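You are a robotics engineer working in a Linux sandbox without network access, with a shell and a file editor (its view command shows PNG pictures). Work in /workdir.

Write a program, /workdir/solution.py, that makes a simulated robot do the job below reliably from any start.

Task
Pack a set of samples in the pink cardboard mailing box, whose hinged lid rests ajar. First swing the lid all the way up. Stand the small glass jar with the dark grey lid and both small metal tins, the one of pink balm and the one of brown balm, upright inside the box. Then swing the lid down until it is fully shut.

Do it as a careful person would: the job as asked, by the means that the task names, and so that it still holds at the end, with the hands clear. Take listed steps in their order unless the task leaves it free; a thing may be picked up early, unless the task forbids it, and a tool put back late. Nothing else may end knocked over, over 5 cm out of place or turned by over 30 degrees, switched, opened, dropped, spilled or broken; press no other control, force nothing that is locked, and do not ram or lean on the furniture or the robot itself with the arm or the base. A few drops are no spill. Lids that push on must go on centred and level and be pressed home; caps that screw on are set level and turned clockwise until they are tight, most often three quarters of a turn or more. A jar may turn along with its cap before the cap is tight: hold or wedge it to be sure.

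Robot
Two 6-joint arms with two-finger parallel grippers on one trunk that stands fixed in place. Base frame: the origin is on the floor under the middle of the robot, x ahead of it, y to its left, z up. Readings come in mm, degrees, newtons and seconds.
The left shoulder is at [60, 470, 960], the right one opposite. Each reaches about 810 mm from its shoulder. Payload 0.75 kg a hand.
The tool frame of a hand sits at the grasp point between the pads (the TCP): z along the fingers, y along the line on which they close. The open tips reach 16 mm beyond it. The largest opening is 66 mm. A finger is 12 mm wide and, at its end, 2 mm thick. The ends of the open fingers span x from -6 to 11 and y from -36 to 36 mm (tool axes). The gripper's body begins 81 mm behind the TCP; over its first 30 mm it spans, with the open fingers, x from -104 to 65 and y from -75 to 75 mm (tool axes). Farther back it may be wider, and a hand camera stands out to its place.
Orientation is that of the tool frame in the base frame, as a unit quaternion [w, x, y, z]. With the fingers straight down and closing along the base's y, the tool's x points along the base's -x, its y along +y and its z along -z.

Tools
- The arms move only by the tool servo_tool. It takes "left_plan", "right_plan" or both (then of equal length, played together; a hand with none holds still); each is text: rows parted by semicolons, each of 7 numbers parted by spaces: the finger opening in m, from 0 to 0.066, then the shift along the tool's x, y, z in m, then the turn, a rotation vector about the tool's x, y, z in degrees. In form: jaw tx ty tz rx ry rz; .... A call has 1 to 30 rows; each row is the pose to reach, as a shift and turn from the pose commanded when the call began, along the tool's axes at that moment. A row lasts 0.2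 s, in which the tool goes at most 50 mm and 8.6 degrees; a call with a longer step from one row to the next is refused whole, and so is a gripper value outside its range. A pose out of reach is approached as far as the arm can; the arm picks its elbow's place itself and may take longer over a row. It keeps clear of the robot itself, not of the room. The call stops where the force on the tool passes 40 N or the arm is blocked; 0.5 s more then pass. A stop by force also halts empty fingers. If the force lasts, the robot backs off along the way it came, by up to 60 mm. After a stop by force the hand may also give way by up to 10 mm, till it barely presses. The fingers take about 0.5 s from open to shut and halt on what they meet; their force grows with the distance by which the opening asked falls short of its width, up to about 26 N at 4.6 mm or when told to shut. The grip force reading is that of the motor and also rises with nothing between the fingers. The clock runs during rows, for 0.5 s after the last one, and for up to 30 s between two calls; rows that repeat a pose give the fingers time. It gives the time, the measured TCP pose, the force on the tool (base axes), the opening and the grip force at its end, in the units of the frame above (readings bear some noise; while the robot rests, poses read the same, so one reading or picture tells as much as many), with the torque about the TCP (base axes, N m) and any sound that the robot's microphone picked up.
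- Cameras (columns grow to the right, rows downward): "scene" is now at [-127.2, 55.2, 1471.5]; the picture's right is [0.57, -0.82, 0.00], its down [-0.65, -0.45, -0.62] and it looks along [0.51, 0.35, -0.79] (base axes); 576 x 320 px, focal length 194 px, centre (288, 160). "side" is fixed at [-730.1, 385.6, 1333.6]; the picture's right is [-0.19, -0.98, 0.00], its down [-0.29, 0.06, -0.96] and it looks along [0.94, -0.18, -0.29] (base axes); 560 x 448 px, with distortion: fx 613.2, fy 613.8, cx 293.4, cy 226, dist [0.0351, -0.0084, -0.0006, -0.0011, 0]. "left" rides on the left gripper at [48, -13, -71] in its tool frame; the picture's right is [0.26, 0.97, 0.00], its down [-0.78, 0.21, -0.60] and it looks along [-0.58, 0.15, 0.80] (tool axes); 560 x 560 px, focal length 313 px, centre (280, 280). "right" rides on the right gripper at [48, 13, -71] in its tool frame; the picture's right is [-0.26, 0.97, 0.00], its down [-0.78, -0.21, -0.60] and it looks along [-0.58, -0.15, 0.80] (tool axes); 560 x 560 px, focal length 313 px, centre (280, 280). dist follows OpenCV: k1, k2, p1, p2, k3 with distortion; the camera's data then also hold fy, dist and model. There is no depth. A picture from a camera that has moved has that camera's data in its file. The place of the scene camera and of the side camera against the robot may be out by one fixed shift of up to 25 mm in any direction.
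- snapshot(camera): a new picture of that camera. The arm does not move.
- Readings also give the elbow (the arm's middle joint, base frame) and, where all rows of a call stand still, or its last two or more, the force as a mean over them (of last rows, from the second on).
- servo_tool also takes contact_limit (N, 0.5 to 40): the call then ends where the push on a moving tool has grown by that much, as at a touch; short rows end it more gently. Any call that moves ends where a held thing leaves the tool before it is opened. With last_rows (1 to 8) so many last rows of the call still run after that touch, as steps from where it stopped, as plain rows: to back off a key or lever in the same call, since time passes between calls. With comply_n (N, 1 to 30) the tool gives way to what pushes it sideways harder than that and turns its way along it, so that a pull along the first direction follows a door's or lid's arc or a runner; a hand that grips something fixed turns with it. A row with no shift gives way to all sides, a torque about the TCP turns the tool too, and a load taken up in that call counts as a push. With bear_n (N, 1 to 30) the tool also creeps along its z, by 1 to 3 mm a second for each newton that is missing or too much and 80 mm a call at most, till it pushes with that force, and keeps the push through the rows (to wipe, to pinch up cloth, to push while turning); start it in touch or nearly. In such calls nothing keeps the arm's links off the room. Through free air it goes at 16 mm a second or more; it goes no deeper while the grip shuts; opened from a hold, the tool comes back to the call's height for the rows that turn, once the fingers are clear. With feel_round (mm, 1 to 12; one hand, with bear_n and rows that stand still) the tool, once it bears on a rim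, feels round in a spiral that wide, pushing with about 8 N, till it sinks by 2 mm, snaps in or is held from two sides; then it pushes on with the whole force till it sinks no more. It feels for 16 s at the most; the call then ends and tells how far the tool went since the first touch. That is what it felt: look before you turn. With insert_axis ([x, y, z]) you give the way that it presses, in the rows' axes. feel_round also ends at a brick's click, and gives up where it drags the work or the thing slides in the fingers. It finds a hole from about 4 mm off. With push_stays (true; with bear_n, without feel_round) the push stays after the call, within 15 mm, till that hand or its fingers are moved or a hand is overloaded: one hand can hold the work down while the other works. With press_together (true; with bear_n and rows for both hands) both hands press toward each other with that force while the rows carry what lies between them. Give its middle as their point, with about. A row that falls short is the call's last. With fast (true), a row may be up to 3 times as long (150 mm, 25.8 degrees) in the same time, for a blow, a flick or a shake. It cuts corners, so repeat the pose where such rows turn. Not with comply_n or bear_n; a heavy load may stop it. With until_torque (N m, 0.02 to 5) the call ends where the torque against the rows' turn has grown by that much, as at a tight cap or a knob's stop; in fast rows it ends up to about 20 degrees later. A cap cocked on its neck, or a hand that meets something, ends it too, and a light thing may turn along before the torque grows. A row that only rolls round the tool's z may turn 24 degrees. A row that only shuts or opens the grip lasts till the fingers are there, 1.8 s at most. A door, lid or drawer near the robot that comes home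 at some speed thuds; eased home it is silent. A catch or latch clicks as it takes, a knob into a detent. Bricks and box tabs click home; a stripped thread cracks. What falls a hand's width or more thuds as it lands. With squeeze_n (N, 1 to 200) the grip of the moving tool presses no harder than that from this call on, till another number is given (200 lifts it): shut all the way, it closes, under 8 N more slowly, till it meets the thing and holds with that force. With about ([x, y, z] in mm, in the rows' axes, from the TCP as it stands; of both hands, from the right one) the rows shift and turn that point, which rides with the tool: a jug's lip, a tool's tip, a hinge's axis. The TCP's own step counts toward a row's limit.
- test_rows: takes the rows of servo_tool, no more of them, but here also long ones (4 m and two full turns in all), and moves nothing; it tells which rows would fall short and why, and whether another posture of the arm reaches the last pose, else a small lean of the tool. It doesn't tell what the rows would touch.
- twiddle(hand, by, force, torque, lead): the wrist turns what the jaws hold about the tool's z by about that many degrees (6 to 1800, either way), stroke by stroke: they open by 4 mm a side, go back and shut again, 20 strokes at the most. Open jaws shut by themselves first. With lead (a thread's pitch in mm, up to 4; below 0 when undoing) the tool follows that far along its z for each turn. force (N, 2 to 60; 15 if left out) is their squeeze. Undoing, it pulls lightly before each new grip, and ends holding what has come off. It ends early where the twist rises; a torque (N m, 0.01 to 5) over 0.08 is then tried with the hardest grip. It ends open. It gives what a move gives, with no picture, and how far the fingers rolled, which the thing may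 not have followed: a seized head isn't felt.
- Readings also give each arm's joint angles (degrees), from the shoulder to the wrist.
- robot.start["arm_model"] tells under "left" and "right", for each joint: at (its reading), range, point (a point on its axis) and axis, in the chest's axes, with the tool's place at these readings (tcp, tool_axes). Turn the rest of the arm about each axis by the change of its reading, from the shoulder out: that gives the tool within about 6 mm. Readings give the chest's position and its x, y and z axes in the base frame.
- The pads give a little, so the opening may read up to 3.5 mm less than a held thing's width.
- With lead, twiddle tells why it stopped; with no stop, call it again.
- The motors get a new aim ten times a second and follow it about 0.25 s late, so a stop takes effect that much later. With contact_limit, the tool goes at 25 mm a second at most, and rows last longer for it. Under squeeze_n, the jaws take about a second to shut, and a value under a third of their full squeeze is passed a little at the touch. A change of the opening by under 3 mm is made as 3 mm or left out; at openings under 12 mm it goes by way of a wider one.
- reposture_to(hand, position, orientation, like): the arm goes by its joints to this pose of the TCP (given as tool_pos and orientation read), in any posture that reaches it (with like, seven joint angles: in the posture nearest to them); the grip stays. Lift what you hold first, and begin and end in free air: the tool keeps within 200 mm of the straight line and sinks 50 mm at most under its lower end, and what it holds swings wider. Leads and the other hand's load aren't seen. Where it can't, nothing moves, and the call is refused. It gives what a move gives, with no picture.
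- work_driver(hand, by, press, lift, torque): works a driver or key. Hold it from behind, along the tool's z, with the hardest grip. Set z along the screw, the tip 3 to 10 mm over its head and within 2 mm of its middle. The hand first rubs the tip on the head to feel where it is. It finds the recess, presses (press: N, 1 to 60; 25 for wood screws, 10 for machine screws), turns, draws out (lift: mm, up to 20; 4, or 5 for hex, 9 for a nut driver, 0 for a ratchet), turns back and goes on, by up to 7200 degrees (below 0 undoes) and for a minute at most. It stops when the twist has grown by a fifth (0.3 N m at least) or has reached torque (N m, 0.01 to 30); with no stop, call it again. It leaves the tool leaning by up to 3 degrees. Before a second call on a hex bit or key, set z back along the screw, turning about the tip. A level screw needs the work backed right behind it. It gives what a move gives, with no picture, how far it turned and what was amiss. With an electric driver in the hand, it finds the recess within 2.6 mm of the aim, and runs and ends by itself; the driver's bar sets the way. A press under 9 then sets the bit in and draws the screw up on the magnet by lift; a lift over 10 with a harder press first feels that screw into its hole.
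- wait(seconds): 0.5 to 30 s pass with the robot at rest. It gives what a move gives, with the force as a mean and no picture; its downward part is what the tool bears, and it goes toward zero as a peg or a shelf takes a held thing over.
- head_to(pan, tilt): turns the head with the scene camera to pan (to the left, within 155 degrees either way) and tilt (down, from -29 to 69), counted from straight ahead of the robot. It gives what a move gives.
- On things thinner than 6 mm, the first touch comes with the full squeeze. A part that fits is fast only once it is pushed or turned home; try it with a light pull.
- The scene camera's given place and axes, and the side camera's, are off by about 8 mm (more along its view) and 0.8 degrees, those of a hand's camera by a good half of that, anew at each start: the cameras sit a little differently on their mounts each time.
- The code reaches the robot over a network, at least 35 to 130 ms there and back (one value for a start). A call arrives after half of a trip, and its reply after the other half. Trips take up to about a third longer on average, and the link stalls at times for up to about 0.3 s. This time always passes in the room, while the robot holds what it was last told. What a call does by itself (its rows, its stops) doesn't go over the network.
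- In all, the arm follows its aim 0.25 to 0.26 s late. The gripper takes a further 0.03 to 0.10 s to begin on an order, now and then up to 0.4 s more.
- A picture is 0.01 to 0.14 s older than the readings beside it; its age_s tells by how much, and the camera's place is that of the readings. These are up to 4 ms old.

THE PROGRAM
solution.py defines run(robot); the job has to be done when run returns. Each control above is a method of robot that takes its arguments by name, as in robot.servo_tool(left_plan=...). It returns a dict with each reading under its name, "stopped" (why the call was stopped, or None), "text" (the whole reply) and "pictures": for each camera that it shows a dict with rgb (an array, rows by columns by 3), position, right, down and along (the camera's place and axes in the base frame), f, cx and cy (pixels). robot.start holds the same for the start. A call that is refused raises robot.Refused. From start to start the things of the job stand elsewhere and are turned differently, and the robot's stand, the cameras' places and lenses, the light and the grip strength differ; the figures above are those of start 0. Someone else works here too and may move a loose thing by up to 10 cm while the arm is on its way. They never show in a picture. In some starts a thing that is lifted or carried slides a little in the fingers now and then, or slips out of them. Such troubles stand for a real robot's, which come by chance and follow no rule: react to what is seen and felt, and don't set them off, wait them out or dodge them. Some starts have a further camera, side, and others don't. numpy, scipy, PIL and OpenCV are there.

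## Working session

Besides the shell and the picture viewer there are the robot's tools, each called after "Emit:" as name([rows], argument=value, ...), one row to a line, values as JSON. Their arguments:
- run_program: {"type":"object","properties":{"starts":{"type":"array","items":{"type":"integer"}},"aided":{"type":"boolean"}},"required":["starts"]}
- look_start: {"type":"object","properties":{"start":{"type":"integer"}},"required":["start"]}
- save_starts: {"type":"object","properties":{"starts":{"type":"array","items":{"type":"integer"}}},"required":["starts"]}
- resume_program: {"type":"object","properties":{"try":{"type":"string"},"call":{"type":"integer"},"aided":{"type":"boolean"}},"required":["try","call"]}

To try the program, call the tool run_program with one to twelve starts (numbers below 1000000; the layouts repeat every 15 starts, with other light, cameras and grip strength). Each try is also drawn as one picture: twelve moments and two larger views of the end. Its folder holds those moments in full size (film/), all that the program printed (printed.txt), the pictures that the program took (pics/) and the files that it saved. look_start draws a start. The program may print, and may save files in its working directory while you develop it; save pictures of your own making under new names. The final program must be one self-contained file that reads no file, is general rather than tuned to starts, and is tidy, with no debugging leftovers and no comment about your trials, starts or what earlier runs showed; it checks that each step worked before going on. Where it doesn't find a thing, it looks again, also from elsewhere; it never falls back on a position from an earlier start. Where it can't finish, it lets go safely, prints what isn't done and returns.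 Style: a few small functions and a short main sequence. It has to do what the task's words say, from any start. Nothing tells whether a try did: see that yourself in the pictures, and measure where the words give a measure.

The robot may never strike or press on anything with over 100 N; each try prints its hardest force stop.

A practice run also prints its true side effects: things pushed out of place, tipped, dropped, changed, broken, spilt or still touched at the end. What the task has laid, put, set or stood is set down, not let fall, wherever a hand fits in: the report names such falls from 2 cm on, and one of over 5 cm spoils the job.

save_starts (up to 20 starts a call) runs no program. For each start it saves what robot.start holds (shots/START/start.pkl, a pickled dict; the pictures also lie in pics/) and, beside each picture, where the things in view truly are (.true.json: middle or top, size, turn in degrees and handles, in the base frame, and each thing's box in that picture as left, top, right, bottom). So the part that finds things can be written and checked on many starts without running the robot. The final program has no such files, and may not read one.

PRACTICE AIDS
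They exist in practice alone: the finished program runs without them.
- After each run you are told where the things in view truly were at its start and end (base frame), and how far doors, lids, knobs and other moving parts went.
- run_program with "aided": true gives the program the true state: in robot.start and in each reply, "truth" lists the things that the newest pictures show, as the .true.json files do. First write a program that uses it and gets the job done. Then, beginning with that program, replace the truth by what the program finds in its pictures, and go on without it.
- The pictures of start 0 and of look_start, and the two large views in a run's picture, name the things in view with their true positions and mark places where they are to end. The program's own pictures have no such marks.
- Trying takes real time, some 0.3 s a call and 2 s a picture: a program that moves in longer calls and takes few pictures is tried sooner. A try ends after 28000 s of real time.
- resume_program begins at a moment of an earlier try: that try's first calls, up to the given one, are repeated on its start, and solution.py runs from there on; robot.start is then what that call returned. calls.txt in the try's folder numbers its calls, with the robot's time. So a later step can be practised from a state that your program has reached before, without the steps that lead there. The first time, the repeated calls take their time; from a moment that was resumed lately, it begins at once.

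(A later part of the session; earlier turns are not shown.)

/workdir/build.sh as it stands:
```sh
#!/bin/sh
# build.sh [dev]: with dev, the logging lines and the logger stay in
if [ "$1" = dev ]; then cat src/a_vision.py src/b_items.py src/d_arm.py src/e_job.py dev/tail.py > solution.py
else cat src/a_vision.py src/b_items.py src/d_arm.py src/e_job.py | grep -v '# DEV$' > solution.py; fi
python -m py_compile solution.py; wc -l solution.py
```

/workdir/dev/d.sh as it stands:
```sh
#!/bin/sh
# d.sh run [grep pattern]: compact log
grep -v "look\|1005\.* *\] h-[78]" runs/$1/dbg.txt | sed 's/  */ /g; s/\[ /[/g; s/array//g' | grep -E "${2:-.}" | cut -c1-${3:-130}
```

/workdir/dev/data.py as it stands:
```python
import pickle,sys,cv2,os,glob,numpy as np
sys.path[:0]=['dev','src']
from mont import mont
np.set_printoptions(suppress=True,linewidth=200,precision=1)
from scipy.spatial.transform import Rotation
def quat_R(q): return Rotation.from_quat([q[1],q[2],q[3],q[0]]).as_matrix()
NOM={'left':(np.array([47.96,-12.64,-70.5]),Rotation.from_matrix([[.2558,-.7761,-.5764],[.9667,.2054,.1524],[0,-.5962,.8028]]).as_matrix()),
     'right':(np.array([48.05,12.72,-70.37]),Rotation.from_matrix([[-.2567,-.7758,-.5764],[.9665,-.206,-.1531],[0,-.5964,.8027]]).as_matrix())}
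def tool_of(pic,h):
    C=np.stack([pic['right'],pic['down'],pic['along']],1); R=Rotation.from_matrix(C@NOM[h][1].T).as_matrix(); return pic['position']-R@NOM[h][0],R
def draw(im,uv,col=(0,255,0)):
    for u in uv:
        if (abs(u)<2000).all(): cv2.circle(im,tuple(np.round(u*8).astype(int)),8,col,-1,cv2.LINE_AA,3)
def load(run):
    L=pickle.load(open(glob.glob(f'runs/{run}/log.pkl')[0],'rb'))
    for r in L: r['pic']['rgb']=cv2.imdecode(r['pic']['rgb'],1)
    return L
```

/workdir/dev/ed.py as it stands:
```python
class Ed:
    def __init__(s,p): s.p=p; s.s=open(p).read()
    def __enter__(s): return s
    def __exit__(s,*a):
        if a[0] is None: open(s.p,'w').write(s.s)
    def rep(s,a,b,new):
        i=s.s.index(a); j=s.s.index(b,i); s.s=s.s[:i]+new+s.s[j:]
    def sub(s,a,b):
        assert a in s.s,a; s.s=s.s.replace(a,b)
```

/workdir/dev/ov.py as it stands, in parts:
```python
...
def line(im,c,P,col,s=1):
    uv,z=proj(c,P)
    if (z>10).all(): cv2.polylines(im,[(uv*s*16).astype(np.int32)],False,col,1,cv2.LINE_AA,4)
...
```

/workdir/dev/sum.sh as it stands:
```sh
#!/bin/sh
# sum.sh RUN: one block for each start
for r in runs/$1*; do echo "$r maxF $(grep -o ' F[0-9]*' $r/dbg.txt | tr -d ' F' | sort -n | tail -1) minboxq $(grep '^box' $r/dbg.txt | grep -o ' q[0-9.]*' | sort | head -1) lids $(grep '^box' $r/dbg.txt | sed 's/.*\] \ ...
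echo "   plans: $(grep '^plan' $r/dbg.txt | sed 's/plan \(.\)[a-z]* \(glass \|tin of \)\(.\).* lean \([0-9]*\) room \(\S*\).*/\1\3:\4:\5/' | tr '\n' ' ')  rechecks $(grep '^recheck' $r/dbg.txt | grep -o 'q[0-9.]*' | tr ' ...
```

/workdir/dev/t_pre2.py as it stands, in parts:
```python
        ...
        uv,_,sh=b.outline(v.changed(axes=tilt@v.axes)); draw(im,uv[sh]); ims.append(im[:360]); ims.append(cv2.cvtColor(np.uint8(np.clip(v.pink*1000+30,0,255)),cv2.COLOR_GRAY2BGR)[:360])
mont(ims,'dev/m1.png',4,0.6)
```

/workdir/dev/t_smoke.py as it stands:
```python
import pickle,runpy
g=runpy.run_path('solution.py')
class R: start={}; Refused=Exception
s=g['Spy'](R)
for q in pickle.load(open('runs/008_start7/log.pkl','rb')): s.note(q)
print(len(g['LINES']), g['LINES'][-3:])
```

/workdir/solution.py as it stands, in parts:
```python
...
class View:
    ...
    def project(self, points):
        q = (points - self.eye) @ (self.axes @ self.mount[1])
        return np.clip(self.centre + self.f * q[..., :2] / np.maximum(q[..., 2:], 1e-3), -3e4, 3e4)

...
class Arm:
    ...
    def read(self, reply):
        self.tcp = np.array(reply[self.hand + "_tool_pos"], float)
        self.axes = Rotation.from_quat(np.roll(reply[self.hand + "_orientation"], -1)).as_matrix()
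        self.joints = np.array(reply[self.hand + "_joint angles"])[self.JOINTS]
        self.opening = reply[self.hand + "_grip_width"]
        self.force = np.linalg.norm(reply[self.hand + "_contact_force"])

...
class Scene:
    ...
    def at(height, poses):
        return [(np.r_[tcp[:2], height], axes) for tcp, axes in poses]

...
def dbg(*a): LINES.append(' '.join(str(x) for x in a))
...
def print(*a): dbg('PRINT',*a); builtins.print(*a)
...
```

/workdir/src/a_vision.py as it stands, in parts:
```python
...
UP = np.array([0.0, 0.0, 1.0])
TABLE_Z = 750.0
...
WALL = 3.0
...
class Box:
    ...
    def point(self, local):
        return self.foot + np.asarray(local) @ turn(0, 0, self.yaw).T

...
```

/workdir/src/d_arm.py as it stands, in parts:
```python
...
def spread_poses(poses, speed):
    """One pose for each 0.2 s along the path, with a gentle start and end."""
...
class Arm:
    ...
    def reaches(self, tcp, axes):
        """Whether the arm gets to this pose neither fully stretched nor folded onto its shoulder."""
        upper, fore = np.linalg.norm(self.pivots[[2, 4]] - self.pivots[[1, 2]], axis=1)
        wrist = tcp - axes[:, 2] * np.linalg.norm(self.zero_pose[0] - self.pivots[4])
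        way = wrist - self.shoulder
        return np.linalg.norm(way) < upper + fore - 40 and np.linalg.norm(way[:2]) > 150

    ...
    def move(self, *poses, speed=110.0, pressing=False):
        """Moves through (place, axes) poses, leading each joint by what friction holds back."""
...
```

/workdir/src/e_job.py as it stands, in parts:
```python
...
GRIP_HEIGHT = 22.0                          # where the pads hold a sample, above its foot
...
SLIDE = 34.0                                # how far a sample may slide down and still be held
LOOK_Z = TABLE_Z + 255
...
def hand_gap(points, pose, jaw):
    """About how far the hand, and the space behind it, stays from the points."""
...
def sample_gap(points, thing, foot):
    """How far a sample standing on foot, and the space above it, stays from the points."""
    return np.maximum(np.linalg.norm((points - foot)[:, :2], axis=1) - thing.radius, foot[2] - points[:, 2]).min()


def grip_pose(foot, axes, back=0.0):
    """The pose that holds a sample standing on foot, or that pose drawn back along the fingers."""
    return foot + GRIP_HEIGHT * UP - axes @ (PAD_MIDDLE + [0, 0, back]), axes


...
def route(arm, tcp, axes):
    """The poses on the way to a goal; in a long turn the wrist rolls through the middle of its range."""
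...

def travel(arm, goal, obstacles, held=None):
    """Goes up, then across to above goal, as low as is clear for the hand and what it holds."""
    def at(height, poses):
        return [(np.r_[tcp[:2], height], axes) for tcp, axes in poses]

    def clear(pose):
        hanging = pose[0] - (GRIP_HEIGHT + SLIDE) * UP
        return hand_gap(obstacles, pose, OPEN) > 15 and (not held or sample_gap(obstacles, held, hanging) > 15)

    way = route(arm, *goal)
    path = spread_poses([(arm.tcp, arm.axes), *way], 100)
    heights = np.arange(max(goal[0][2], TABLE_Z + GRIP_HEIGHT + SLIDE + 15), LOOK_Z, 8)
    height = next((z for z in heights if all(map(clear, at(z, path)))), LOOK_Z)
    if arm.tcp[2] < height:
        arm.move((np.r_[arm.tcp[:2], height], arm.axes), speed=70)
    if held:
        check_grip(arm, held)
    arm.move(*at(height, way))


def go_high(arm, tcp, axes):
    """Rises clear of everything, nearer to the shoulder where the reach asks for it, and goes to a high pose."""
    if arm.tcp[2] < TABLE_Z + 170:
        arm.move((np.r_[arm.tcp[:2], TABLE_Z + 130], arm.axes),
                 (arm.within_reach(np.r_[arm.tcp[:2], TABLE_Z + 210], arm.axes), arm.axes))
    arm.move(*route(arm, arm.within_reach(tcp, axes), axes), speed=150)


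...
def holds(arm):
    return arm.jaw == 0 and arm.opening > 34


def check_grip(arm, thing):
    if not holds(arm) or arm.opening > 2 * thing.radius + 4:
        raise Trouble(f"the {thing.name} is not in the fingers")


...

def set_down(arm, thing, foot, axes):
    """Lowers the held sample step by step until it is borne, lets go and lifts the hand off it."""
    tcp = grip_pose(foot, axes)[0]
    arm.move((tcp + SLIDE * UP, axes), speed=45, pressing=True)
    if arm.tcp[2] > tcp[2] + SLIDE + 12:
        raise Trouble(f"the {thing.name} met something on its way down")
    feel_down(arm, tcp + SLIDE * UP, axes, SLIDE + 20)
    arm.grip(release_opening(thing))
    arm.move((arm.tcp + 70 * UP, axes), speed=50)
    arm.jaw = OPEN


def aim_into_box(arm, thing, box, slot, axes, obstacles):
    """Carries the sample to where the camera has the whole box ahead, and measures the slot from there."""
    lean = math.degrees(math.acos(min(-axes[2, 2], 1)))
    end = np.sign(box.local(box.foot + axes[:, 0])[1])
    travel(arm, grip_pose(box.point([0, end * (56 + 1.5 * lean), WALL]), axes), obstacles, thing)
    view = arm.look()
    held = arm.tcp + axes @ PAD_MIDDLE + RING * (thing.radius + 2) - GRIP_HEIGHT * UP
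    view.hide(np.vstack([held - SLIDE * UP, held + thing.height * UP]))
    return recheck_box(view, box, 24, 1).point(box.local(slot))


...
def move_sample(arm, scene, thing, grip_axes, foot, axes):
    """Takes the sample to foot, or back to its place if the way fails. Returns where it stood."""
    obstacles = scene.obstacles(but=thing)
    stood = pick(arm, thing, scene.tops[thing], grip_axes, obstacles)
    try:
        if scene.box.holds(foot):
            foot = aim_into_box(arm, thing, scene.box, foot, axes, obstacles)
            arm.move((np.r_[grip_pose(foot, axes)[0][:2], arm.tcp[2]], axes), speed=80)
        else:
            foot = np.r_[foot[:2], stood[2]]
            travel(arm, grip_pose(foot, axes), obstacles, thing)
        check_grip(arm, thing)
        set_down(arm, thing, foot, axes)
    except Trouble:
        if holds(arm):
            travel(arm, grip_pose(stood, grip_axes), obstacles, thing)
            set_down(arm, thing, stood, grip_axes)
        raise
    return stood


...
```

Emit:
run_program(starts=[108,8,6,112,135,211], aided=true)

```text
start 108: the program ran to its end; ended at 374 s after 262 calls; force stops 0; side effects: none; picture: runs/025_start108/film.png
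truly, at the start (base frame, mm): pink mailer lid middle [353.0, 330.0, 847.0], turned to 29.3 degrees (shut 0.0, open 130.0); sample jar middle [310.0, 110.0, 774.0], turned -90.0 degrees; pink mailer inside top [350.0, 330.0, 753.0], turned -90.0 degrees; balm tin middle [303.0, -160.0, 771.0], turned -17.0 degrees; balm tin middle [310.0, 182.0, 771.0], turned 83.0 degrees; glass cleaner spray trigger middle [380.0, -253.0, 975.0], turned to -0.0 degrees (shut 0.0, open 20.0); glass cleaner spray middle [380.0, -290.0, 885.0], turned -90.0 degrees; card reader middle [430.0, -460.0, 761.0], turned -78.0 degrees; pink mailer middle [350.0, 330.0, 780.0], turned -90.0 degrees; airbrush compressor vent valve middle [593.0, -150.0, 939.0], turned to 0.0 degrees (shut 0.0, open 90.0); card reader charger middle [680.0, -450.0, 768.0], turned -90.0 degrees; lid middle [310.0, 110.0, 795.0], turned -90.0 degrees; airbrush compressor power switch middle [546.0, -111.0, 898.0], slid to 0.0 (shut 0.0, open 18.0); eye shadow palette lid middle [506.0, 546.0, 805.0], turned to 105.0 degrees (shut 0.0, open 125.0); eye shadow palette middle [450.0, 540.0, 756.0], turned -84.0 degrees; airbrush compressor middle [620.0, -150.0, 840.0], turned -90.0 degrees
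truly, at the end (base frame, mm): pink mailer lid middle [341.0, 327.0, 812.0], turned to -0.0 degrees (shut 0.0, open 130.0); sample jar middle [351.0, 383.0, 777.0], turned -92.0 degrees; balm tin middle [354.0, 325.0, 774.0], turned 82.0 degrees; balm tin middle [358.0, 265.0, 774.0], turned 83.0 degrees; lid middle [351.0, 383.0, 798.0], turned -92.0 degrees; glass cleaner spray trigger middle [380.0, -253.0, 975.0], turned to -0.0 degrees (shut 0.0, open 20.0); pink mailer middle [347.0, 327.0, 780.0], turned -89.0 degrees; eye shadow palette lid middle [506.0, 546.0, 805.0], turned to 105.0 degrees (shut 0.0, open 125.0); eye shadow palette middle [450.0, 540.0, 756.0], turned -84.0 degrees; glass cleaner spray middle [380.0, -290.0, 885.0], turned -90.0 degrees; lip gloss middle [430.0, 690.0, 802.0], turned -90.0 degrees; lip gloss middle [400.0, 730.0, 802.0], turned -90.0 degrees; card reader middle [430.0, -460.0, 761.0], turned -78.0 degrees; bulb mirror middle [690.0, 470.0, 985.0], turned -90.0 degrees; lip gloss middle [430.0, 770.0, 802.0], turned -90.0 degrees; bulb mirror power switch middle [616.0, 619.0, 800.0], slid to 0.0 (shut 0.0, open 18.0)
truly, parts that move: pink mailer lid turns from 0 (shut) to 130 (open) degrees: 29.3 at the start, -0 to 130 on the way, -0 at the end; glass cleaner spray trigger turns from 0 (shut) to 20 (open) degrees: -0 at the start, -0 to -0 on the way, -0 at the end; airbrush compressor vent valve turns from 0 (shut) to 90 (open) degrees: 0 at the start, 0 to 0 on the way, 0 at the end; airbrush compressor power switch slides from 0 (shut) to 18 (open) mm: 0 at the start, 0 to 0 on the way, 0 at the end; eye shadow palette lid turns from 0 (shut) to 125 (open) degrees: 105 at the start, 105 to 105 on the way, 105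 at the end; airbrush air slider slides from 0 (shut) to 18 (open) mm: 0 at the start, 0 to 0 on the way, 0 at the end; bulb mirror power switch slides from 0 (shut) to 18 (open) mm: 0 at the start, 0 to 0 on the way, 0 at the end; mirror table blushers drawer slides from 0 (shut) to 330 (open) mm: 0 at the start, 0 to 0 on the way, 0 at the end
Trying again: the left arm was stopped: stopped in row 8 (left hand): the held thing left the tool; the commanded pose is now the measured one
Done: the samples stand in the box and its lid is shut.

start 8: the program ran to its end; ended at 336 s after 253 calls; force stops 0; side effects: none; picture: runs/025_start8/film.png
truly, at the start (base frame, mm): pink mailer lid middle [403.0, 330.0, 847.0], turned to 29.3 degrees (shut 0.0, open 130.0); sample jar middle [360.0, 110.0, 774.0], turned -90.0 degrees; pink mailer inside top [400.0, 330.0, 753.0], turned -90.0 degrees; balm tin middle [367.0, -54.0, 771.0], turned 166.0 degrees; balm tin middle [442.0, 151.0, 771.0], turned -166.0 degrees; glass cleaner spray trigger middle [430.0, -253.0, 975.0], turned to -0.0 degrees (shut 0.0, open 20.0); glass cleaner spray middle [430.0, -290.0, 885.0], turned -90.0 degrees; card reader middle [480.0, -460.0, 761.0], turned -78.0 degrees; pink mailer middle [400.0, 330.0, 780.0], turned -90.0 degrees; eye shadow palette lid middle [556.0, 546.0, 805.0], turned to 105.0 degrees (shut 0.0, open 125.0); lid middle [360.0, 110.0, 795.0], turned -90.0 degrees; eye shadow palette middle [500.0, 540.0, 756.0], turned -84.0 degrees; airbrush compressor vent valve middle [643.0, -150.0, 939.0], turned to 0.0 degrees (shut 0.0, open 90.0); card reader charger middle [730.0, -450.0, 768.0], turned -90.0 degrees; airbrush compressor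 power switch middle [596.0, -111.0, 898.0], slid to 0.0 (shut 0.0, open 18.0); lip gloss middle [480.0, 690.0, 802.0], turned -90.0 degrees
truly, at the end (base frame, mm): pink mailer lid middle [413.0, 327.0, 812.0], turned to -0.0 degrees (shut 0.0, open 130.0); sample jar middle [413.0, 384.0, 777.0], turned -20.0 degrees; balm tin middle [417.0, 321.0, 774.0], turned 177.0 degrees; balm tin middle [421.0, 267.0, 774.0], turned -131.0 degrees; lid middle [413.0, 384.0, 798.0], turned -20.0 degrees; eye shadow palette lid middle [556.0, 546.0, 805.0], turned to 105.0 degrees (shut 0.0, open 125.0); pink mailer middle [419.0, 327.0, 780.0], turned -89.0 degrees; eye shadow palette middle [500.0, 540.0, 756.0], turned -84.0 degrees; glass cleaner spray trigger middle [430.0, -253.0, 975.0], turned to -0.0 degrees (shut 0.0, open 20.0); lip gloss middle [480.0, 690.0, 802.0], turned -90.0 degrees; lip gloss middle [450.0, 730.0, 802.0], turned -90.0 degrees; glass cleaner spray middle [430.0, -290.0, 885.0], turned -90.0 degrees; bulb mirror middle [740.0, 470.0, 985.0], turned -90.0 degrees; lip gloss middle [480.0, 770.0, 802.0], turned -90.0 degrees; card reader middle [480.0, -460.0, 761.0], turned -78.0 degrees; microfibre cloth middle [585.0, 167.0, 753.0], its own corners [[512.0, 246.0, 754.0], [508.0, 99.0, 753.0], [655.0, 91.0, 755.0], [659.0, 238.0, 754.0]], 100% lying open
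truly, parts that move: pink mailer lid turns from 0 (shut) to 130 (open) degrees: 29.3 at the start, -0 to 130 on the way, -0 at the end; glass cleaner spray trigger turns from 0 (shut) to 20 (open) degrees: -0 at the start, -0 to -0 on the way, -0 at the end; eye shadow palette lid turns from 0 (shut) to 125 (open) degrees: 105 at the start, 105 to 105 on the way, 105 at the end; airbrush compressor vent valve turns from 0 (shut) to 90 (open) degrees: 0 at the start, 0 to 0 on the way, 0 at the end; airbrush compressor power switch slides from 0 (shut) to 18 (open) mm: 0 at the start, 0 to 0 on the way, 0 at the end; bulb mirror power switch slides from 0 (shut) to 18 (open) mm: 0 at the start, 0 to 0 on the way, 0 at the end; airbrush air slider slides from 0 (shut) to 18 (open) mm: 0 at the start, 0 to 0 on the way, 0 at the end; mirror table blushers drawer slides from 0 (shut) to 330 (open) mm: 0 at the start, 0 to 0 on the way, 0 at the end
Trying again: the left arm was stopped: stopped in row 9 (left hand): the held thing left the tool; the commanded pose is now the measured one
Trying again: the left arm was stopped: stopped in row 10 (left hand): the held thing left the tool; the commanded pose is now the measured one
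Done: the samples stand in the box and its lid is shut.

start 6: the program ran to its end; ended at 522 s after 373 calls; force stops 0; side effects: none; picture: runs/025_start6/film.png
truly, at the start (base frame, mm): pink mailer lid middle [403.0, 330.0, 847.0], turned to 29.3 degrees (shut 0.0, open 130.0); sample jar middle [360.0, 110.0, 774.0], turned -90.0 degrees; pink mailer inside top [400.0, 330.0, 753.0], turned -90.0 degrees; balm tin middle [356.0, -103.0, 771.0], turned 154.0 degrees; balm tin middle [448.0, 192.0, 771.0], turned -180.0 degrees; glass cleaner spray trigger middle [430.0, -253.0, 975.0], turned to -0.0 degrees (shut 0.0, open 20.0); glass cleaner spray middle [430.0, -290.0, 885.0], turned -90.0 degrees; card reader middle [480.0, -460.0, 761.0], turned -78.0 degrees; pink mailer middle [400.0, 330.0, 780.0], turned -90.0 degrees; airbrush compressor vent valve middle [643.0, -150.0, 939.0], turned to 0.0 degrees (shut 0.0, open 90.0); card reader charger middle [730.0, -450.0, 768.0], turned -90.0 degrees; airbrush compressor power switch middle [596.0, -111.0, 898.0], slid to 0.0 (shut 0.0, open 18.0); lid middle [360.0, 110.0, 795.0], turned -90.0 degrees
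truly, at the end (base frame, mm): pink mailer lid middle [389.0, 330.0, 812.0], turned to -0.0 degrees (shut 0.0, open 130.0); sample jar middle [385.0, 385.0, 777.0], turned -91.0 degrees; balm tin middle [397.0, 323.0, 774.0], turned -157.0 degrees; balm tin middle [396.0, 270.0, 774.0], turned -6.0 degrees; lid middle [385.0, 385.0, 798.0], turned -91.0 degrees; pink mailer middle [395.0, 330.0, 780.0], turned -88.0 degrees; eye shadow palette lid middle [556.0, 546.0, 805.0], turned to 105.0 degrees (shut 0.0, open 125.0); glass cleaner spray trigger middle [430.0, -253.0, 975.0], turned to -0.0 degrees (shut 0.0, open 20.0); eye shadow palette middle [500.0, 540.0, 756.0], turned -84.0 degrees; lip gloss middle [480.0, 690.0, 802.0], turned -90.0 degrees; glass cleaner spray middle [430.0, -290.0, 885.0], turned -90.0 degrees; lip gloss middle [450.0, 730.0, 802.0], turned -90.0 degrees; lip gloss middle [480.0, 770.0, 802.0], turned -90.0 degrees; bulb mirror middle [740.0, 470.0, 985.0], turned -90.0 degrees; card reader middle [480.0, -460.0, 761.0], turned -78.0 degrees; microfibre cloth middle [585.0, 167.0, 753.0], its own corners [[512.0, 246.0, 754.0], [508.0, 99.0, 753.0], [655.0, 91.0, 755.0], [659.0, 238.0, 754.0]], 100% lying open
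truly, parts that move: pink mailer lid turns from 0 (shut) to 130 (open) degrees: 29.3 at the start, -0 to 130 on the way, -0 at the end; glass cleaner spray trigger turns from 0 (shut) to 20 (open) degrees: -0 at the start, -0 to -0 on the way, -0 at the end; airbrush compressor vent valve turns from 0 (shut) to 90 (open) degrees: 0 at the start, 0 to 0 on the way, 0 at the end; airbrush compressor power switch slides from 0 (shut) to 18 (open) mm: 0 at the start, 0 to 0 on the way, 0 at the end; eye shadow palette lid turns from 0 (shut) to 125 (open) degrees: 105 at the start, 105 to 105 on the way, 105 at the end; bulb mirror power switch slides from 0 (shut) to 18 (open) mm: 0 at the start, 0 to 0 on the way, 0 at the end; airbrush air slider slides from 0 (shut) to 18 (open) mm: 0 at the start, 0 to 0 on the way, 0 at the end; mirror table blushers drawer slides from 0 (shut) to 330 (open) mm: 0 at the start, 0 to 0 on the way, 0 at the end
Trying again: the left arm was stopped: stopped in row 1 (left hand): the held thing left the tool; the commanded pose is now the measured one
Trying again: the left arm was stopped: stopped in row 9 (left hand): the held thing left the tool; the commanded pose is now the measured one
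Trying again: the left arm was stopped: stopped in row 9 (left hand): the held thing left the tool; the commanded pose is now the measured one
Trying again: the left arm was stopped: stopped in row 9 (left hand): the held thing left the tool; the commanded pose is now the measured one
Done: the samples stand in the box and its lid is shut.

start 112: the program ran to its end; ended at 318 s after 225 calls; force stops 0; side effects: none; picture: runs/025_start112/film.png
truly, at the start (base frame, mm): pink mailer lid middle [403.0, 330.0, 847.0], turned to 29.3 degrees (shut 0.0, open 130.0); sample jar middle [360.0, 110.0, 774.0], turned -90.0 degrees; pink mailer inside top [400.0, 330.0, 753.0], turned -90.0 degrees; balm tin middle [369.0, -122.0, 771.0], turned 26.0 degrees; balm tin middle [471.0, 109.0, 771.0], turned 86.0 degrees; glass cleaner spray trigger middle [430.0, -253.0, 975.0], turned to -0.0 degrees (shut 0.0, open 20.0); glass cleaner spray middle [430.0, -290.0, 885.0], turned -90.0 degrees; card reader middle [480.0, -460.0, 761.0], turned -78.0 degrees; pink mailer middle [400.0, 330.0, 780.0], turned -90.0 degrees; airbrush compressor vent valve middle [643.0, -150.0, 939.0], turned to 0.0 degrees (shut 0.0, open 90.0); card reader charger middle [730.0, -450.0, 768.0], turned -90.0 degrees; airbrush compressor power switch middle [596.0, -111.0, 898.0], slid to 0.0 (shut 0.0, open 18.0)
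truly, at the end (base frame, mm): pink mailer lid middle [389.0, 329.0, 812.0], turned to -0.0 degrees (shut 0.0, open 130.0); sample jar middle [391.0, 381.0, 777.0], turned -90.0 degrees; balm tin middle [395.0, 321.0, 774.0], turned 73.0 degrees; balm tin middle [388.0, 268.0, 774.0], turned 55.0 degrees; lid middle [391.0, 381.0, 798.0], turned -90.0 degrees; pink mailer middle [395.0, 329.0, 780.0], turned -90.0 degrees; eye shadow palette lid middle [556.0, 546.0, 805.0], turned to 105.0 degrees (shut 0.0, open 125.0); glass cleaner spray trigger middle [430.0, -253.0, 975.0], turned to -0.0 degrees (shut 0.0, open 20.0); eye shadow palette middle [500.0, 540.0, 756.0], turned -84.0 degrees; lip gloss middle [480.0, 690.0, 802.0], turned -90.0 degrees; glass cleaner spray middle [430.0, -290.0, 885.0], turned -90.0 degrees; lip gloss middle [450.0, 730.0, 802.0], turned -90.0 degrees; lip gloss middle [480.0, 770.0, 802.0], turned -90.0 degrees; bulb mirror middle [740.0, 470.0, 985.0], turned -90.0 degrees; card reader middle [480.0, -460.0, 761.0], turned -78.0 degrees; microfibre cloth middle [585.0, 167.0, 753.0], its own corners [[512.0, 246.0, 754.0], [508.0, 99.0, 753.0], [655.0, 91.0, 755.0], [659.0, 238.0, 754.0]], 100% lying open
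truly, parts that move: pink mailer lid turns from 0 (shut) to 130 (open) degrees: 29.3 at the start, -0 to 130 on the way, -0 at the end; glass cleaner spray trigger turns from 0 (shut) to 20 (open) degrees: -0 at the start, -0 to -0 on the way, -0 at the end; airbrush compressor vent valve turns from 0 (shut) to 90 (open) degrees: 0 at the start, 0 to 0 on the way, 0 at the end; airbrush compressor power switch slides from 0 (shut) to 18 (open) mm: 0 at the start, 0 to 0 on the way, 0 at the end; eye shadow palette lid turns from 0 (shut) to 125 (open) degrees: 105 at the start, 105 to 105 on the way, 105 at the end; bulb mirror power switch slides from 0 (shut) to 18 (open) mm: 0 at the start, 0 to 0 on the way, 0 at the end; airbrush air slider slides from 0 (shut) to 18 (open) mm: 0 at the start, 0 to 0 on the way, 0 at the end; mirror table blushers drawer slides from 0 (shut) to 330 (open) mm: 0 at the start, 0 to 0 on the way, 0 at the end
Done: the samples stand in the box and its lid is shut.

start 135: the program ran to its end; ended at 395 s after 279 calls; force stops 0; side effects: none; picture: runs/025_start135/film.png
truly, at the start (base frame, mm): pink mailer lid middle [403.0, 330.0, 847.0], turned to 29.3 degrees (shut 0.0, open 130.0); sample jar middle [360.0, 110.0, 774.0], turned -90.0 degrees; pink mailer inside top [400.0, 330.0, 753.0], turned -90.0 degrees; balm tin middle [368.0, -82.0, 771.0], turned 149.0 degrees; balm tin middle [365.0, 191.0, 771.0], turned 0.0 degrees; glass cleaner spray trigger middle [430.0, -253.0, 975.0], turned to -0.0 degrees (shut 0.0, open 20.0); glass cleaner spray middle [430.0, -290.0, 885.0], turned -90.0 degrees; card reader middle [480.0, -460.0, 761.0], turned -78.0 degrees; pink mailer middle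 [400.0, 330.0, 780.0], turned -90.0 degrees; eye shadow palette lid middle [556.0, 546.0, 805.0], turned to 105.0 degrees (shut 0.0, open 125.0); eye shadow palette middle [500.0, 540.0, 756.0], turned -84.0 degrees; lid middle [360.0, 110.0, 795.0], turned -90.0 degrees; airbrush compressor vent valve middle [643.0, -150.0, 939.0], turned to 0.0 degrees (shut 0.0, open 90.0); card reader charger middle [730.0, -450.0, 768.0], turned -90.0 degrees; airbrush compressor power switch middle [596.0, -111.0, 898.0], slid to 0.0 (shut 0.0, open 18.0); lip gloss middle [480.0, 690.0, 802.0], turned -90.0 degrees
truly, at the end (base frame, mm): pink mailer lid middle [389.0, 328.0, 812.0], turned to -0.0 degrees (shut 0.0, open 130.0); sample jar middle [396.0, 383.0, 777.0], turned -108.0 degrees; pink mailer inside top [395.0, 328.0, 753.0], turned -92.0 degrees; balm tin middle [393.0, 321.0, 774.0], turned -84.0 degrees; balm tin middle [390.0, 261.0, 774.0], turned -20.0 degrees; lid middle [396.0, 383.0, 798.0], turned -108.0 degrees; pink mailer middle [395.0, 328.0, 780.0], turned -92.0 degrees; eye shadow palette lid middle [556.0, 546.0, 805.0], turned to 105.0 degrees (shut 0.0, open 125.0); eye shadow palette middle [500.0, 540.0, 756.0], turned -84.0 degrees; glass cleaner spray trigger middle [430.0, -253.0, 975.0], turned to -0.0 degrees (shut 0.0, open 20.0); lip gloss middle [480.0, 690.0, 802.0], turned -90.0 degrees; glass cleaner spray middle [430.0, -290.0, 885.0], turned -90.0 degrees; lip gloss middle [450.0, 730.0, 802.0], turned -90.0 degrees; bulb mirror middle [740.0, 470.0, 985.0], turned -90.0 degrees; lip gloss middle [480.0, 770.0, 802.0], turned -90.0 degrees; card reader middle [480.0, -460.0, 761.0], turned -78.0 degrees
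truly, parts that move: pink mailer lid turns from 0 (shut) to 130 (open) degrees: 29.3 at the start, -0 to 130 on the way, -0 at the end; glass cleaner spray trigger turns from 0 (shut) to 20 (open) degrees: -0 at the start, -0 to -0 on the way, -0 at the end; eye shadow palette lid turns from 0 (shut) to 125 (open) degrees: 105 at the start, 105 to 105 on the way, 105 at the end; airbrush compressor vent valve turns from 0 (shut) to 90 (open) degrees: 0 at the start, 0 to 0 on the way, 0 at the end; airbrush compressor power switch slides from 0 (shut) to 18 (open) mm: 0 at the start, 0 to 0 on the way, 0 at the end; bulb mirror power switch slides from 0 (shut) to 18 (open) mm: 0 at the start, 0 to 0 on the way, 0 at the end; airbrush air slider slides from 0 (shut) to 18 (open) mm: 0 at the start, 0 to 0 on the way, 0 at the end; mirror table blushers drawer slides from 0 (shut) to 330 (open) mm: 0 at the start, 0 to 0 on the way, 0 at the end
Trying again: the tin of pink balm is not where it was
Done: the samples stand in the box and its lid is shut.

start 211: the program ran to its end; ended at 262 s after 176 calls; force stops 0; side effects: none; picture: runs/025_start211/film.png
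truly, at the start (base frame, mm): pink mailer lid middle [453.0, 330.0, 847.0], turned to 29.3 degrees (shut 0.0, open 130.0); sample jar middle [410.0, 110.0, 774.0], turned -90.0 degrees; pink mailer inside top [450.0, 330.0, 753.0], turned -90.0 degrees; balm tin middle [411.0, 35.0, 771.0], turned 174.0 degrees; balm tin middle [489.0, 123.0, 771.0], turned -85.0 degrees; glass cleaner spray trigger middle [480.0, -253.0, 975.0], turned to -0.0 degrees (shut 0.0, open 20.0); glass cleaner spray middle [480.0, -290.0, 885.0], turned -90.0 degrees; card reader middle [530.0, -460.0, 761.0], turned -78.0 degrees; pink mailer middle [450.0, 330.0, 780.0], turned -90.0 degrees; lid middle [410.0, 110.0, 795.0], turned -90.0 degrees; airbrush compressor vent valve middle [693.0, -150.0, 939.0], turned to 0.0 degrees (shut 0.0, open 90.0)
truly, at the end (base frame, mm): pink mailer lid middle [438.0, 329.0, 812.0], turned to -0.0 degrees (shut 0.0, open 130.0); sample jar middle [440.0, 385.0, 777.0], turned -42.0 degrees; balm tin middle [447.0, 325.0, 774.0], turned 138.0 degrees; balm tin middle [445.0, 272.0, 774.0], turned -84.0 degrees; lid middle [440.0, 385.0, 798.0], turned -42.0 degrees; pink mailer middle [444.0, 329.0, 780.0], turned -90.0 degrees; eye shadow palette lid middle [606.0, 546.0, 805.0], turned to 105.0 degrees (shut 0.0, open 125.0); eye shadow palette middle [550.0, 540.0, 756.0], turned -84.0 degrees; glass cleaner spray trigger middle [480.0, -253.0, 975.0], turned to -0.0 degrees (shut 0.0, open 20.0); lip gloss middle [530.0, 690.0, 802.0], turned -90.0 degrees; lip gloss middle [500.0, 730.0, 802.0], turned -90.0 degrees; glass cleaner spray middle [480.0, -290.0, 885.0], turned -90.0 degrees; lip gloss middle [530.0, 770.0, 802.0], turned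 -90.0 degrees; bulb mirror middle [790.0, 470.0, 985.0], turned -90.0 degrees; bulb mirror power switch middle [716.0, 619.0, 800.0], slid to 0.0 (shut 0.0, open 18.0); card reader middle [530.0, -460.0, 761.0], turned -78.0 degrees
truly, parts that move: pink mailer lid turns from 0 (shut) to 130 (open) degrees: 29.3 at the start, -0 to 130 on the way, -0 at the end; glass cleaner spray trigger turns from 0 (shut) to 20 (open) degrees: -0 at the start, -0 to -0 on the way, -0 at the end; airbrush compressor vent valve turns from 0 (shut) to 90 (open) degrees: 0 at the start, 0 to 0 on the way, 0 at the end; eye shadow palette lid turns from 0 (shut) to 125 (open) degrees: 105 at the start, 105 to 105 on the way, 105 at the end; bulb mirror power switch slides from 0 (shut) to 18 (open) mm: 0 at the start, 0 to 0 on the way, 0 at the end; airbrush air slider slides from 0 (shut) to 18 (open) mm: 0 at the start, 0 to 0 on the way, 0 at the end; airbrush compressor power switch slides from 0 (shut) to 18 (open) mm: 0 at the start, 0 to 0 on the way, 0 at the end
Done: the samples stand in the box and its lid is shut.
```

```bash
cd /workdir && cp solution.py dev/sol_025.py && rm -rf dev/src_025 && cp -r src dev/src_025
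cat > dev/t_slip.py <<'E'
import re,glob,sys,numpy as np
for r in sorted(sum((glob.glob(f'runs/{p}*/dbg.txt') for p in sys.argv[1:]),[])):
    L=open(r).read().split('\n')
    for i,l in enumerate(L):
        if '!!' in l and 'left the tool' in l:
            k=max(j for j in range(i) if L[j].startswith('plan')); sv=[j for j in range(k) if L[j].startswith('survey')][-1]
            name=re.search(r'(jar|pink|brown)',L[k])[1]; lean=re.search(r'lean (\d+)',L[k])[1]
            get=lambda s:np.array(re.search(name+r"[a-z ]*': array\(\[(.*?)\]",s)[1].split(','),float)
            nxt=next(x for x in L[i:] if x.startswith('survey') or x.startswith('PRINT Not'))
            mv=next(x for x in L[i:] if ' to [' in x); m=re.search(r'to \[(.*?)\] h(\S+) err \[(.*?)\]',mv); at=np.array(m[1].split(),float)+np.array(m[3].split(),float)
            try: d=(get(nxt)-get(L[sv]))[:2]
            except Exception: d='lost'
            print(r[5:-8],name,'lean',lean,'h',m[2],'from',get(L[sv])[:2],'hand',at.round(),'moved',d,re.search(r'row \d+',l)[0],'thud' in l)
E
python dev/t_slip.py 018 024 025; dev/d.sh 025_start8 'TRUE pink mailer|!!|plan|PRINT' 110; dev/sum.sh 025 | grep -v '!!'
```

```text
018_start211 pink lean 8 h -43 from [412.  39.] hand [402.  36. 866.] moved [ 231. -116.] row 8 True
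018_start211 brown lean 15 h -88 from [487. 131.] hand [483. 127. 863.] moved [-22.  19.] row 8 False
018_start211 brown lean 0 h -103 from [465. 150.] hand [463. 144. 868.] moved [-8. 24.] row 8 False
018_start228 brown lean 0 h -86 from [320. 197.] hand [314. 183. 873.] moved lost row 9 True
024_start228 jar lean 0 h -86 from [321. 129.] hand [313. 111. 855.] moved [-1. -3.] row 7 False
024_start228 brown lean 0 h -85 from [322. 197.] hand [310. 184. 876.] moved [-6. -8.] row 10 False
025_start108 pink lean 0 h -85 from [325. 133.] hand [310. 118. 867.] moved [-1.  0.] row 8 False
025_start6 pink lean 35 h -27 from [ 359. -104.] hand [ 352. -102.  818.] moved [12. -1.] row 1 False
025_start6 brown lean 15 h 93 from [447. 198.] hand [450. 191. 882.] moved [-21.   0.] row 9 False
025_start6 brown lean 15 h 93 from [426. 198.] hand [428. 190. 864.] moved [-13. -18.] row 9 False
025_start6 brown lean 0 h -87 from [413. 180.] hand [413. 178. 874.] moved [-4. 21.] row 9 False
025_start8 jar lean 0 h -104 from [360. 110.] hand [357. 107. 867.] moved [-1. 13.] row 9 False
025_start8 pink lean 25 h -74 from [369. -63.] hand [359. 110. 820.] moved [-21. 134.] row 10 False
 TRUE pink mailer [400. 330. 780.] -90.0 0
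 TRUE pink mailer [402. 330. 784.] -90.0 3
 TRUE pink mailer [400. 330. 780.] -90.0 0
plan left glass jar lean 0 room 23 [0. 56. 3.]
 !! call 48 servo_tool stopped in row 9 (left hand): the held thing left the tool; the commanded pose is now t
PRINT Trying again: the left arm was stopped: stopped in row 9 (left hand): the held thing left the tool; the 
plan left glass jar lean 0 room 33 [0. 56. 3.]
 TRUE pink mailer [403. 330. 780.] -90.0 0
plan left tin of pink balm lean 25 room 24 [-41.8 -220.8 5.3]
 !! call 136 servo_tool stopped in row 10 (left hand): the held thing left the tool; the commanded pose is now
PRINT Trying again: the left arm was stopped: stopped in row 10 (left hand): the held thing left the tool; the
plan left tin of pink balm lean 0 room 26 [0. -4. 3.]
 TRUE pink mailer [409. 330. 780.] -90.0 0
plan left tin of brown balm lean 0 room 28 [-0. -61. 3.]
 TRUE pink mailer [411. 329. 780.] -90.0 0
 TRUE pink mailer [418. 327. 780.] -89.0 0
PRINT Done: the samples stand in the box and its lid is shut.
runs/025_start108 maxF 35 minboxq  q0.96 lids 29.8 129.8 130.1 129.7 130.0 129.1 130.0 129.6 -0.8 
   plans: lj:0:32 lp:35:65 lp:0:28 lp:0:27 lb:0:20   rechecks q0.85 q0.98 q0.94 q0.97  0 none
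runs/025_start112 maxF 29 minboxq  q0.96 lids 30.1 130.7 131.2 131.3 131.2 131.3 130.9 0.8 
   plans: lj:0:23 lp:35:18 lp:0:23 lb:15:11   rechecks q0.80 q0.97 q0.98 q0.93  0 none
runs/025_start135 maxF 30 minboxq  q0.95 lids 29.6 130.7 131.0 130.4 130.4 130.8 130.7 131.2 1.6 1.6 
   plans: lj:0:24 lp:25:2 lp:0:22 lp:15:13 lb:0:21   rechecks q0.78 q0.96 q0.94 q0.97  1 none
runs/025_start211 maxF 28 minboxq  q0.97 lids 29.9 130.8 131.0 130.9 131.0 131.2 0.5 
   plans: lj:8:21 lp:8:25 lb:8:24   rechecks q0.90 q1.00 q1.00 q0.94  0 none
runs/025_start6 maxF 31 minboxq  q0.90 lids 28.7 130.3 130.5 131.0 130.5 130.4 130.6 131.3 130.4 130.7 130.9 0.8 
   plans: lj:0:28 lp:35:24 lp:35:42 lp:0:28 lb:15:22 lb:15:21 lb:0:23 lb:15:18   rechecks q0.76 q1.00 q0.97 q0.90  0 none
runs/025_start8 maxF 29 minboxq  q0.91 lids 29.5 129.5 130.3 130.0 129.8 130.5 130.4 130.1 1.2 
   plans: lj:0:23 lj:0:33 lp:25:24 lp:0:26 lb:0:28   rechecks q0.82 q0.96 q0.95 q1.00  0 none
```

```bash
cd /workdir && cat > dev/x_pad.py <<'E'
import numpy as np
from scipy.spatial.transform import Rotation
def tin(r): return np.array(min([t["centre"] for t in r["truth"] if "balm" in t["name"]], key=lambda c: c[1]))
def run(robot):
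    r = robot.start; p0 = np.array(r["left_tool_pos"]); t0 = np.array([310, 182, 771.])
    a = Rotation.from_quat(np.roll(r["left_orientation"], -1)).as_matrix(); shift = np.zeros(3)
    for dz in (-24,):
      for xs in ((0, 2, 4, 6, 8, 10), (0, -3, -6, -8, -10, -12, -14)):
        out = []
        for dx in xs:
            for _ in range(5):
                e = np.array([dx + shift[0], 0, dz]) - (np.array(r["left_tool_pos"]) - p0) @ a; e[1] = 0
                if np.abs(e).max() < 1.3: break
                r = robot.servo_tool(left_plan=";".join(["0.056 %.4f %.4f %.4f 0 0 0" % tuple(e / 1000)] * 2))
            r = robot.servo_tool(left_plan="0 0 0 0 0 0 0;0 0 0 0 0 0 0", squeeze_n=5)
            d = (np.array(r["left_tool_pos"]) - p0) @ a; t = (tin(r) - t0) @ a
            out.append("(x%.1f,z%.0f:w%.1f t%.0f)" % (2 + shift[0] - d[0], d[2], r["left_grip_width"], t[0] - shift[0])); shift = t; w = r["left_grip_width"]
            r = robot.servo_tool(left_plan="0.056 0 0 0 0 0 0")
            if w < 37: break
        print(" ".join(out))
E
cp dev/x_pad.py solution.py
```

```text
(no output)
```

Emit:
resume_program(try="018_start228", call=184, aided=true)

```text
start 228: the program ran to its end; ended at 315 s after 48 calls; force stops 0; side effects: none; picture: runs/026_start228/film.png
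truly, at the start (base frame, mm): pink mailer lid middle [353.0, 330.0, 847.0], turned to 29.3 degrees (shut 0.0, open 130.0); sample jar middle [310.0, 110.0, 774.0], turned -90.0 degrees; pink mailer inside top [350.0, 330.0, 753.0], turned -90.0 degrees; balm tin middle [303.0, -160.0, 771.0], turned -17.0 degrees; balm tin middle [310.0, 182.0, 771.0], turned 83.0 degrees; glass cleaner spray trigger middle [380.0, -253.0, 975.0], turned to -0.0 degrees (shut 0.0, open 20.0); glass cleaner spray middle [380.0, -290.0, 885.0], turned -90.0 degrees; card reader middle [430.0, -460.0, 761.0], turned -78.0 degrees; airbrush compressor vent valve middle [593.0, -150.0, 939.0], turned to 0.0 degrees (shut 0.0, open 90.0); card reader charger middle [680.0, -450.0, 768.0], turned -90.0 degrees; airbrush compressor power switch middle [546.0, -111.0, 898.0], slid to 0.0 (shut 0.0, open 18.0); eye shadow palette lid middle [506.0, 546.0, 805.0], turned to 105.0 degrees (shut 0.0, open 125.0); pink mailer middle [350.0, 330.0, 780.0], turned -90.0 degrees; airbrush compressor middle [620.0, -150.0, 840.0], turned -90.0 degrees; lip gloss middle [430.0, 690.0, 802.0], turned -90.0 degrees; eye shadow palette middle [450.0, 540.0, 756.0], turned -84.0 degrees
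truly, at the end (base frame, mm): pink mailer lid middle [461.0, 330.0, 866.0], turned to 130.0 degrees (shut 0.0, open 130.0); sample jar middle [353.0, 388.0, 777.0], turned -95.0 degrees; pink mailer inside top [351.0, 330.0, 753.0], turned -90.0 degrees; balm tin middle [354.0, 328.0, 774.0], turned 103.0 degrees; balm tin middle [307.0, 180.0, 771.0], turned 81.0 degrees; pink mailer middle [351.0, 330.0, 780.0], turned -90.0 degrees; airbrush middle [421.0, 25.0, 814.0], turned -120.0 degrees; airbrush holder middle [430.0, 20.0, 767.0], turned -120.0 degrees; airbrush air slider middle [454.0, 17.0, 864.0], slid to 0.0 (shut 0.0, open 18.0); lid middle [353.0, 388.0, 798.0], turned -95.0 degrees; microfibre cloth middle [535.0, 167.0, 753.0], its own corners [[462.0, 246.0, 754.0], [458.0, 99.0, 753.0], [605.0, 91.0, 755.0], [609.0, 238.0, 754.0]], 100% lying open; glass cleaner spray trigger middle [380.0, -253.0, 975.0], turned to -0.0 degrees (shut 0.0, open 20.0); air hose middle [421.0, -89.0, 763.0]; glass cleaner spray middle [380.0, -290.0, 885.0], turned -90.0 degrees; card reader middle [430.0, -460.0, 761.0], turned -78.0 degrees; spray test board middle [648.0, 10.0, 816.0], turned -90.0 degrees
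truly, parts that move: pink mailer lid turns from 0 (shut) to 130 (open) degrees: 29.3 at the start, 29.3 to 130 on the way, 130 at the end; glass cleaner spray trigger turns from 0 (shut) to 20 (open) degrees: -0 at the start, -0 to -0 on the way, -0 at the end; airbrush compressor vent valve turns from 0 (shut) to 90 (open) degrees: 0 at the start, 0 to 0 on the way, 0 at the end; airbrush compressor power switch slides from 0 (shut) to 18 (open) mm: 0 at the start, 0 to 0 on the way, 0 at the end; eye shadow palette lid turns from 0 (shut) to 125 (open) degrees: 105 at the start, 105 to 105 on the way, 105 at the end; airbrush air slider slides from 0 (shut) to 18 (open) mm: 0 at the start, 0 to 0 on the way, 0 at the end
(x0.9,z-24:w40.2 t0) (x0.7,z-25:w40.2 t0) (x-1.7,z-23:w40.2 t0) (x-4.1,z-24:w40.2 t0) (x-7.4,z-25:w40.2 t0) (x-7.7,z-25:w40.2 t1)
(x3.1,z-23:w40.2 t-0) (x6.2,z-26:w40.2 t-1) (x8.6,z-24:w40.2 t0) (x9.5,z-24:w40.2 t0) (x11.3,z-24:w40.2 t-1) (x14.1,z-23:w40.2 t-0) (x15.4,z-23:w40.2 t-1)
```

```bash
cd /workdir && ./build.sh dev >/dev/null && cat > dev/t_top.py <<'E'
from data import *
import runpy
g=runpy.run_path('solution.py'); L=load(sys.argv[1])
r=min((r for r in L if r['tcp'][2]>990 and r['hand']=='left'),key=lambda r:abs(r['tcp'][1]-float(sys.argv[2])))
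v=g['View'](r['pic'],r['tcp'],r['tilt']@r['axes'],r['mount'],r['opening'])
xs=np.arange(600,280,-.5); ys=np.arange(260,-220,-.5)
P=np.dstack([*np.meshgrid(xs,ys,indexing='ij'),np.full((len(xs),len(ys)),752.)]); uv=v.project(P).astype(np.float32)
im=cv2.remap(cv2.cvtColor(r['pic']['rgb'],cv2.COLOR_RGB2BGR),uv[...,0],uv[...,1],cv2.INTER_CUBIC)
for x in range(300,600,50): cv2.line(im,(0,(600-x)*2),(2000,(600-x)*2),(0,200,0),1); cv2.putText(im,str(x),(2,(600-x)*2-2),0,.45,(0,0,255))
for y in range(-200,260,50): cv2.line(im,((260-y)*2,0),((260-y)*2,2000),(0,200,0),1); cv2.putText(im,str(y),((260-y)*2+2,12),0,.45,(0,0,255))
cv2.imwrite('dev/m1.png',im)
E
python dev/t_top.py 025_start8 80; python - <<'E'
import pickle,glob,json
out={}
for f in glob.glob('shots/*/pics/*scene.true.json')+glob.glob('shots/*/pics/*right.true.json'):
    n=int(f.split('/')[1]); T=json.load(open(f)); T=T if isinstance(T,list) else T.get('things',T.get('truth'))
    b=[t for t in T if t['name']=='pink mailer']; tins=[t['centre'] for t in T if t['name']=='balm tin']
    if b and len(tins)==2: c=b[0]['centre']; out[n%15]=[(round(t[0]-c[0]+400),round(t[1]-c[1]+330)) for t in sorted(tins,key=lambda t:t[1])]
print(sorted(out.items()))
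E
```

```text
[(0, [(368, -82), (365, 191)]), (1, [(361, 35), (439, 123)]), (2, [(342, -5), (377, 170)]), (3, [(353, -160), (360, 182)]), (4, [(360, -30), (342, 181)]), (5, [(346, -13), (469, 188)]), (6, [(356, -103), (448, 192)]), (7, [(369, -122), (471, 109)]), (8, [(367, -54), (442, 151)]), (9, [(360, -30), (447, 191)]), (11, [(379, 46), (442, 183)]), (12, [(342, 4), (470, 191)]), (13, [(359, 33), (403, 174)]), (14, [(345, -59), (471, 120)])]
```

View /workdir/dev/m1.png

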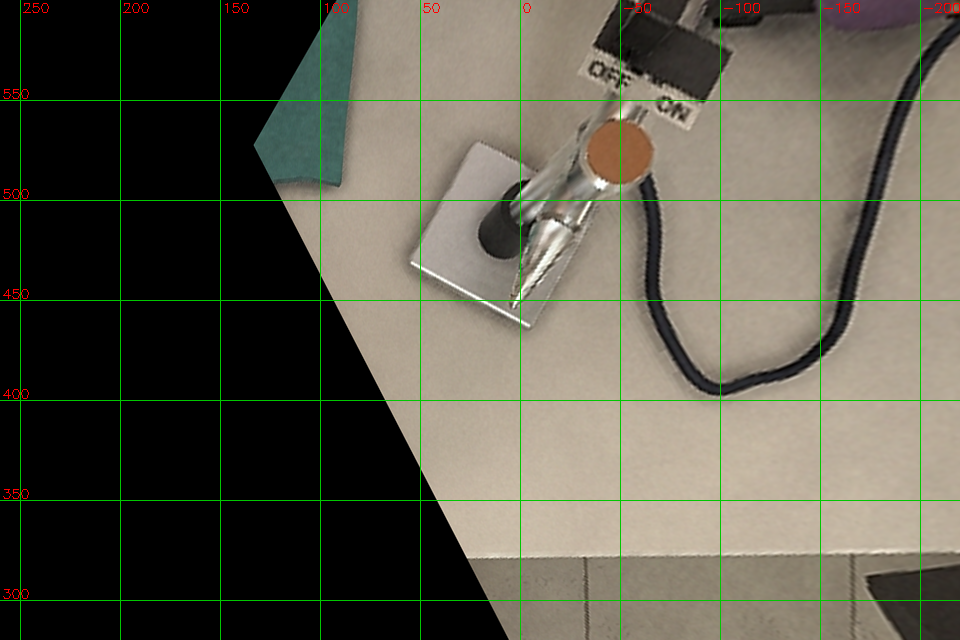

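```bash
cd /workdir && python - <<'E'
import sys; sys.path.insert(0,'dev')
from ed import Ed
with Ed('src/e_job.py') as e:
    e.rep('def travel(','def go_high(','''def travel(arm, goal, obstacles, held=None, inward=0.0):
    """Goes up, then across to above goal, as low as is clear for the hand and what it holds.

    As far as there is room, the way up slants away from the table's near edge by inward."""
    def at(height, poses):
        return [(np.r_[tcp[:2], height], axes) for tcp, axes in poses]

    def clear(pose):
        hanging = pose[0] - (GRIP_HEIGHT + SLIDE) * UP
        return hand_gap(obstacles, pose, arm.opening) > 15 and (not held or sample_gap(obstacles, held, hanging) > 15)

    starts = [(arm.tcp + [shift, 0, 0], arm.axes) for shift in np.arange(inward, 0, -5)]
    start = next((s for s in starts if clear(s) and arm.reaches(s[0] + 110 * UP, s[1])), (arm.tcp, arm.axes))
    way = route(arm, *goal)
    path = spread_poses([start, *way], 100)
    heights = np.arange(max(goal[0][2], TABLE_Z + GRIP_HEIGHT + SLIDE + 15), LOOK_Z, 8)
    height = next((z for z in heights if all(map(clear, at(z, path)))), LOOK_Z)
    dbg('travel inward %.0f of %.0f, height %.0f' % (start[0][0] - arm.tcp[0], inward, height))  # DEV
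    if arm.tcp[2] < height:
        arm.move(*at(height, [start]), speed=70)
    if held:
        check_grip(arm, held)
    arm.move(*at(height, way))


''')
    e.sub('''def set_down(arm''','''def carry(arm, thing, box, foot, axes, obstacles):
    """Takes the held sample to above foot, keeping it about as far in over the table as the box stands."""
    travel(arm, grip_pose(foot, axes), obstacles, thing, inward=min(box.foot[0] - 25 - arm.tcp[0], 35))


def set_down(arm''')
    e.sub('travel(arm, grip_pose(box.point([0, end * (56 + 1.5 * lean), WALL]), axes), obstacles, thing)','carry(arm, thing, box, box.point([0, end * (56 + 1.5 * lean), WALL]), axes, obstacles)')
    e.sub('''            travel(arm, grip_pose(foot, axes), obstacles, thing)
''','''            carry(arm, thing, scene.box, foot, axes, obstacles)
''')
    e.sub('travel(arm, grip_pose(stood, grip_axes), obstacles, thing)','carry(arm, thing, scene.box, stood, grip_axes, obstacles)')
E
./build.sh dev && python dev/t_smoke.py | cut -c1-60; awk 'length>120' src/*.py | grep -v DEV | head
```

```text
1069 solution.py
34 ['      TRUE tin1 [400. 264. 774.] 54.0 0', '      TRUE s
```

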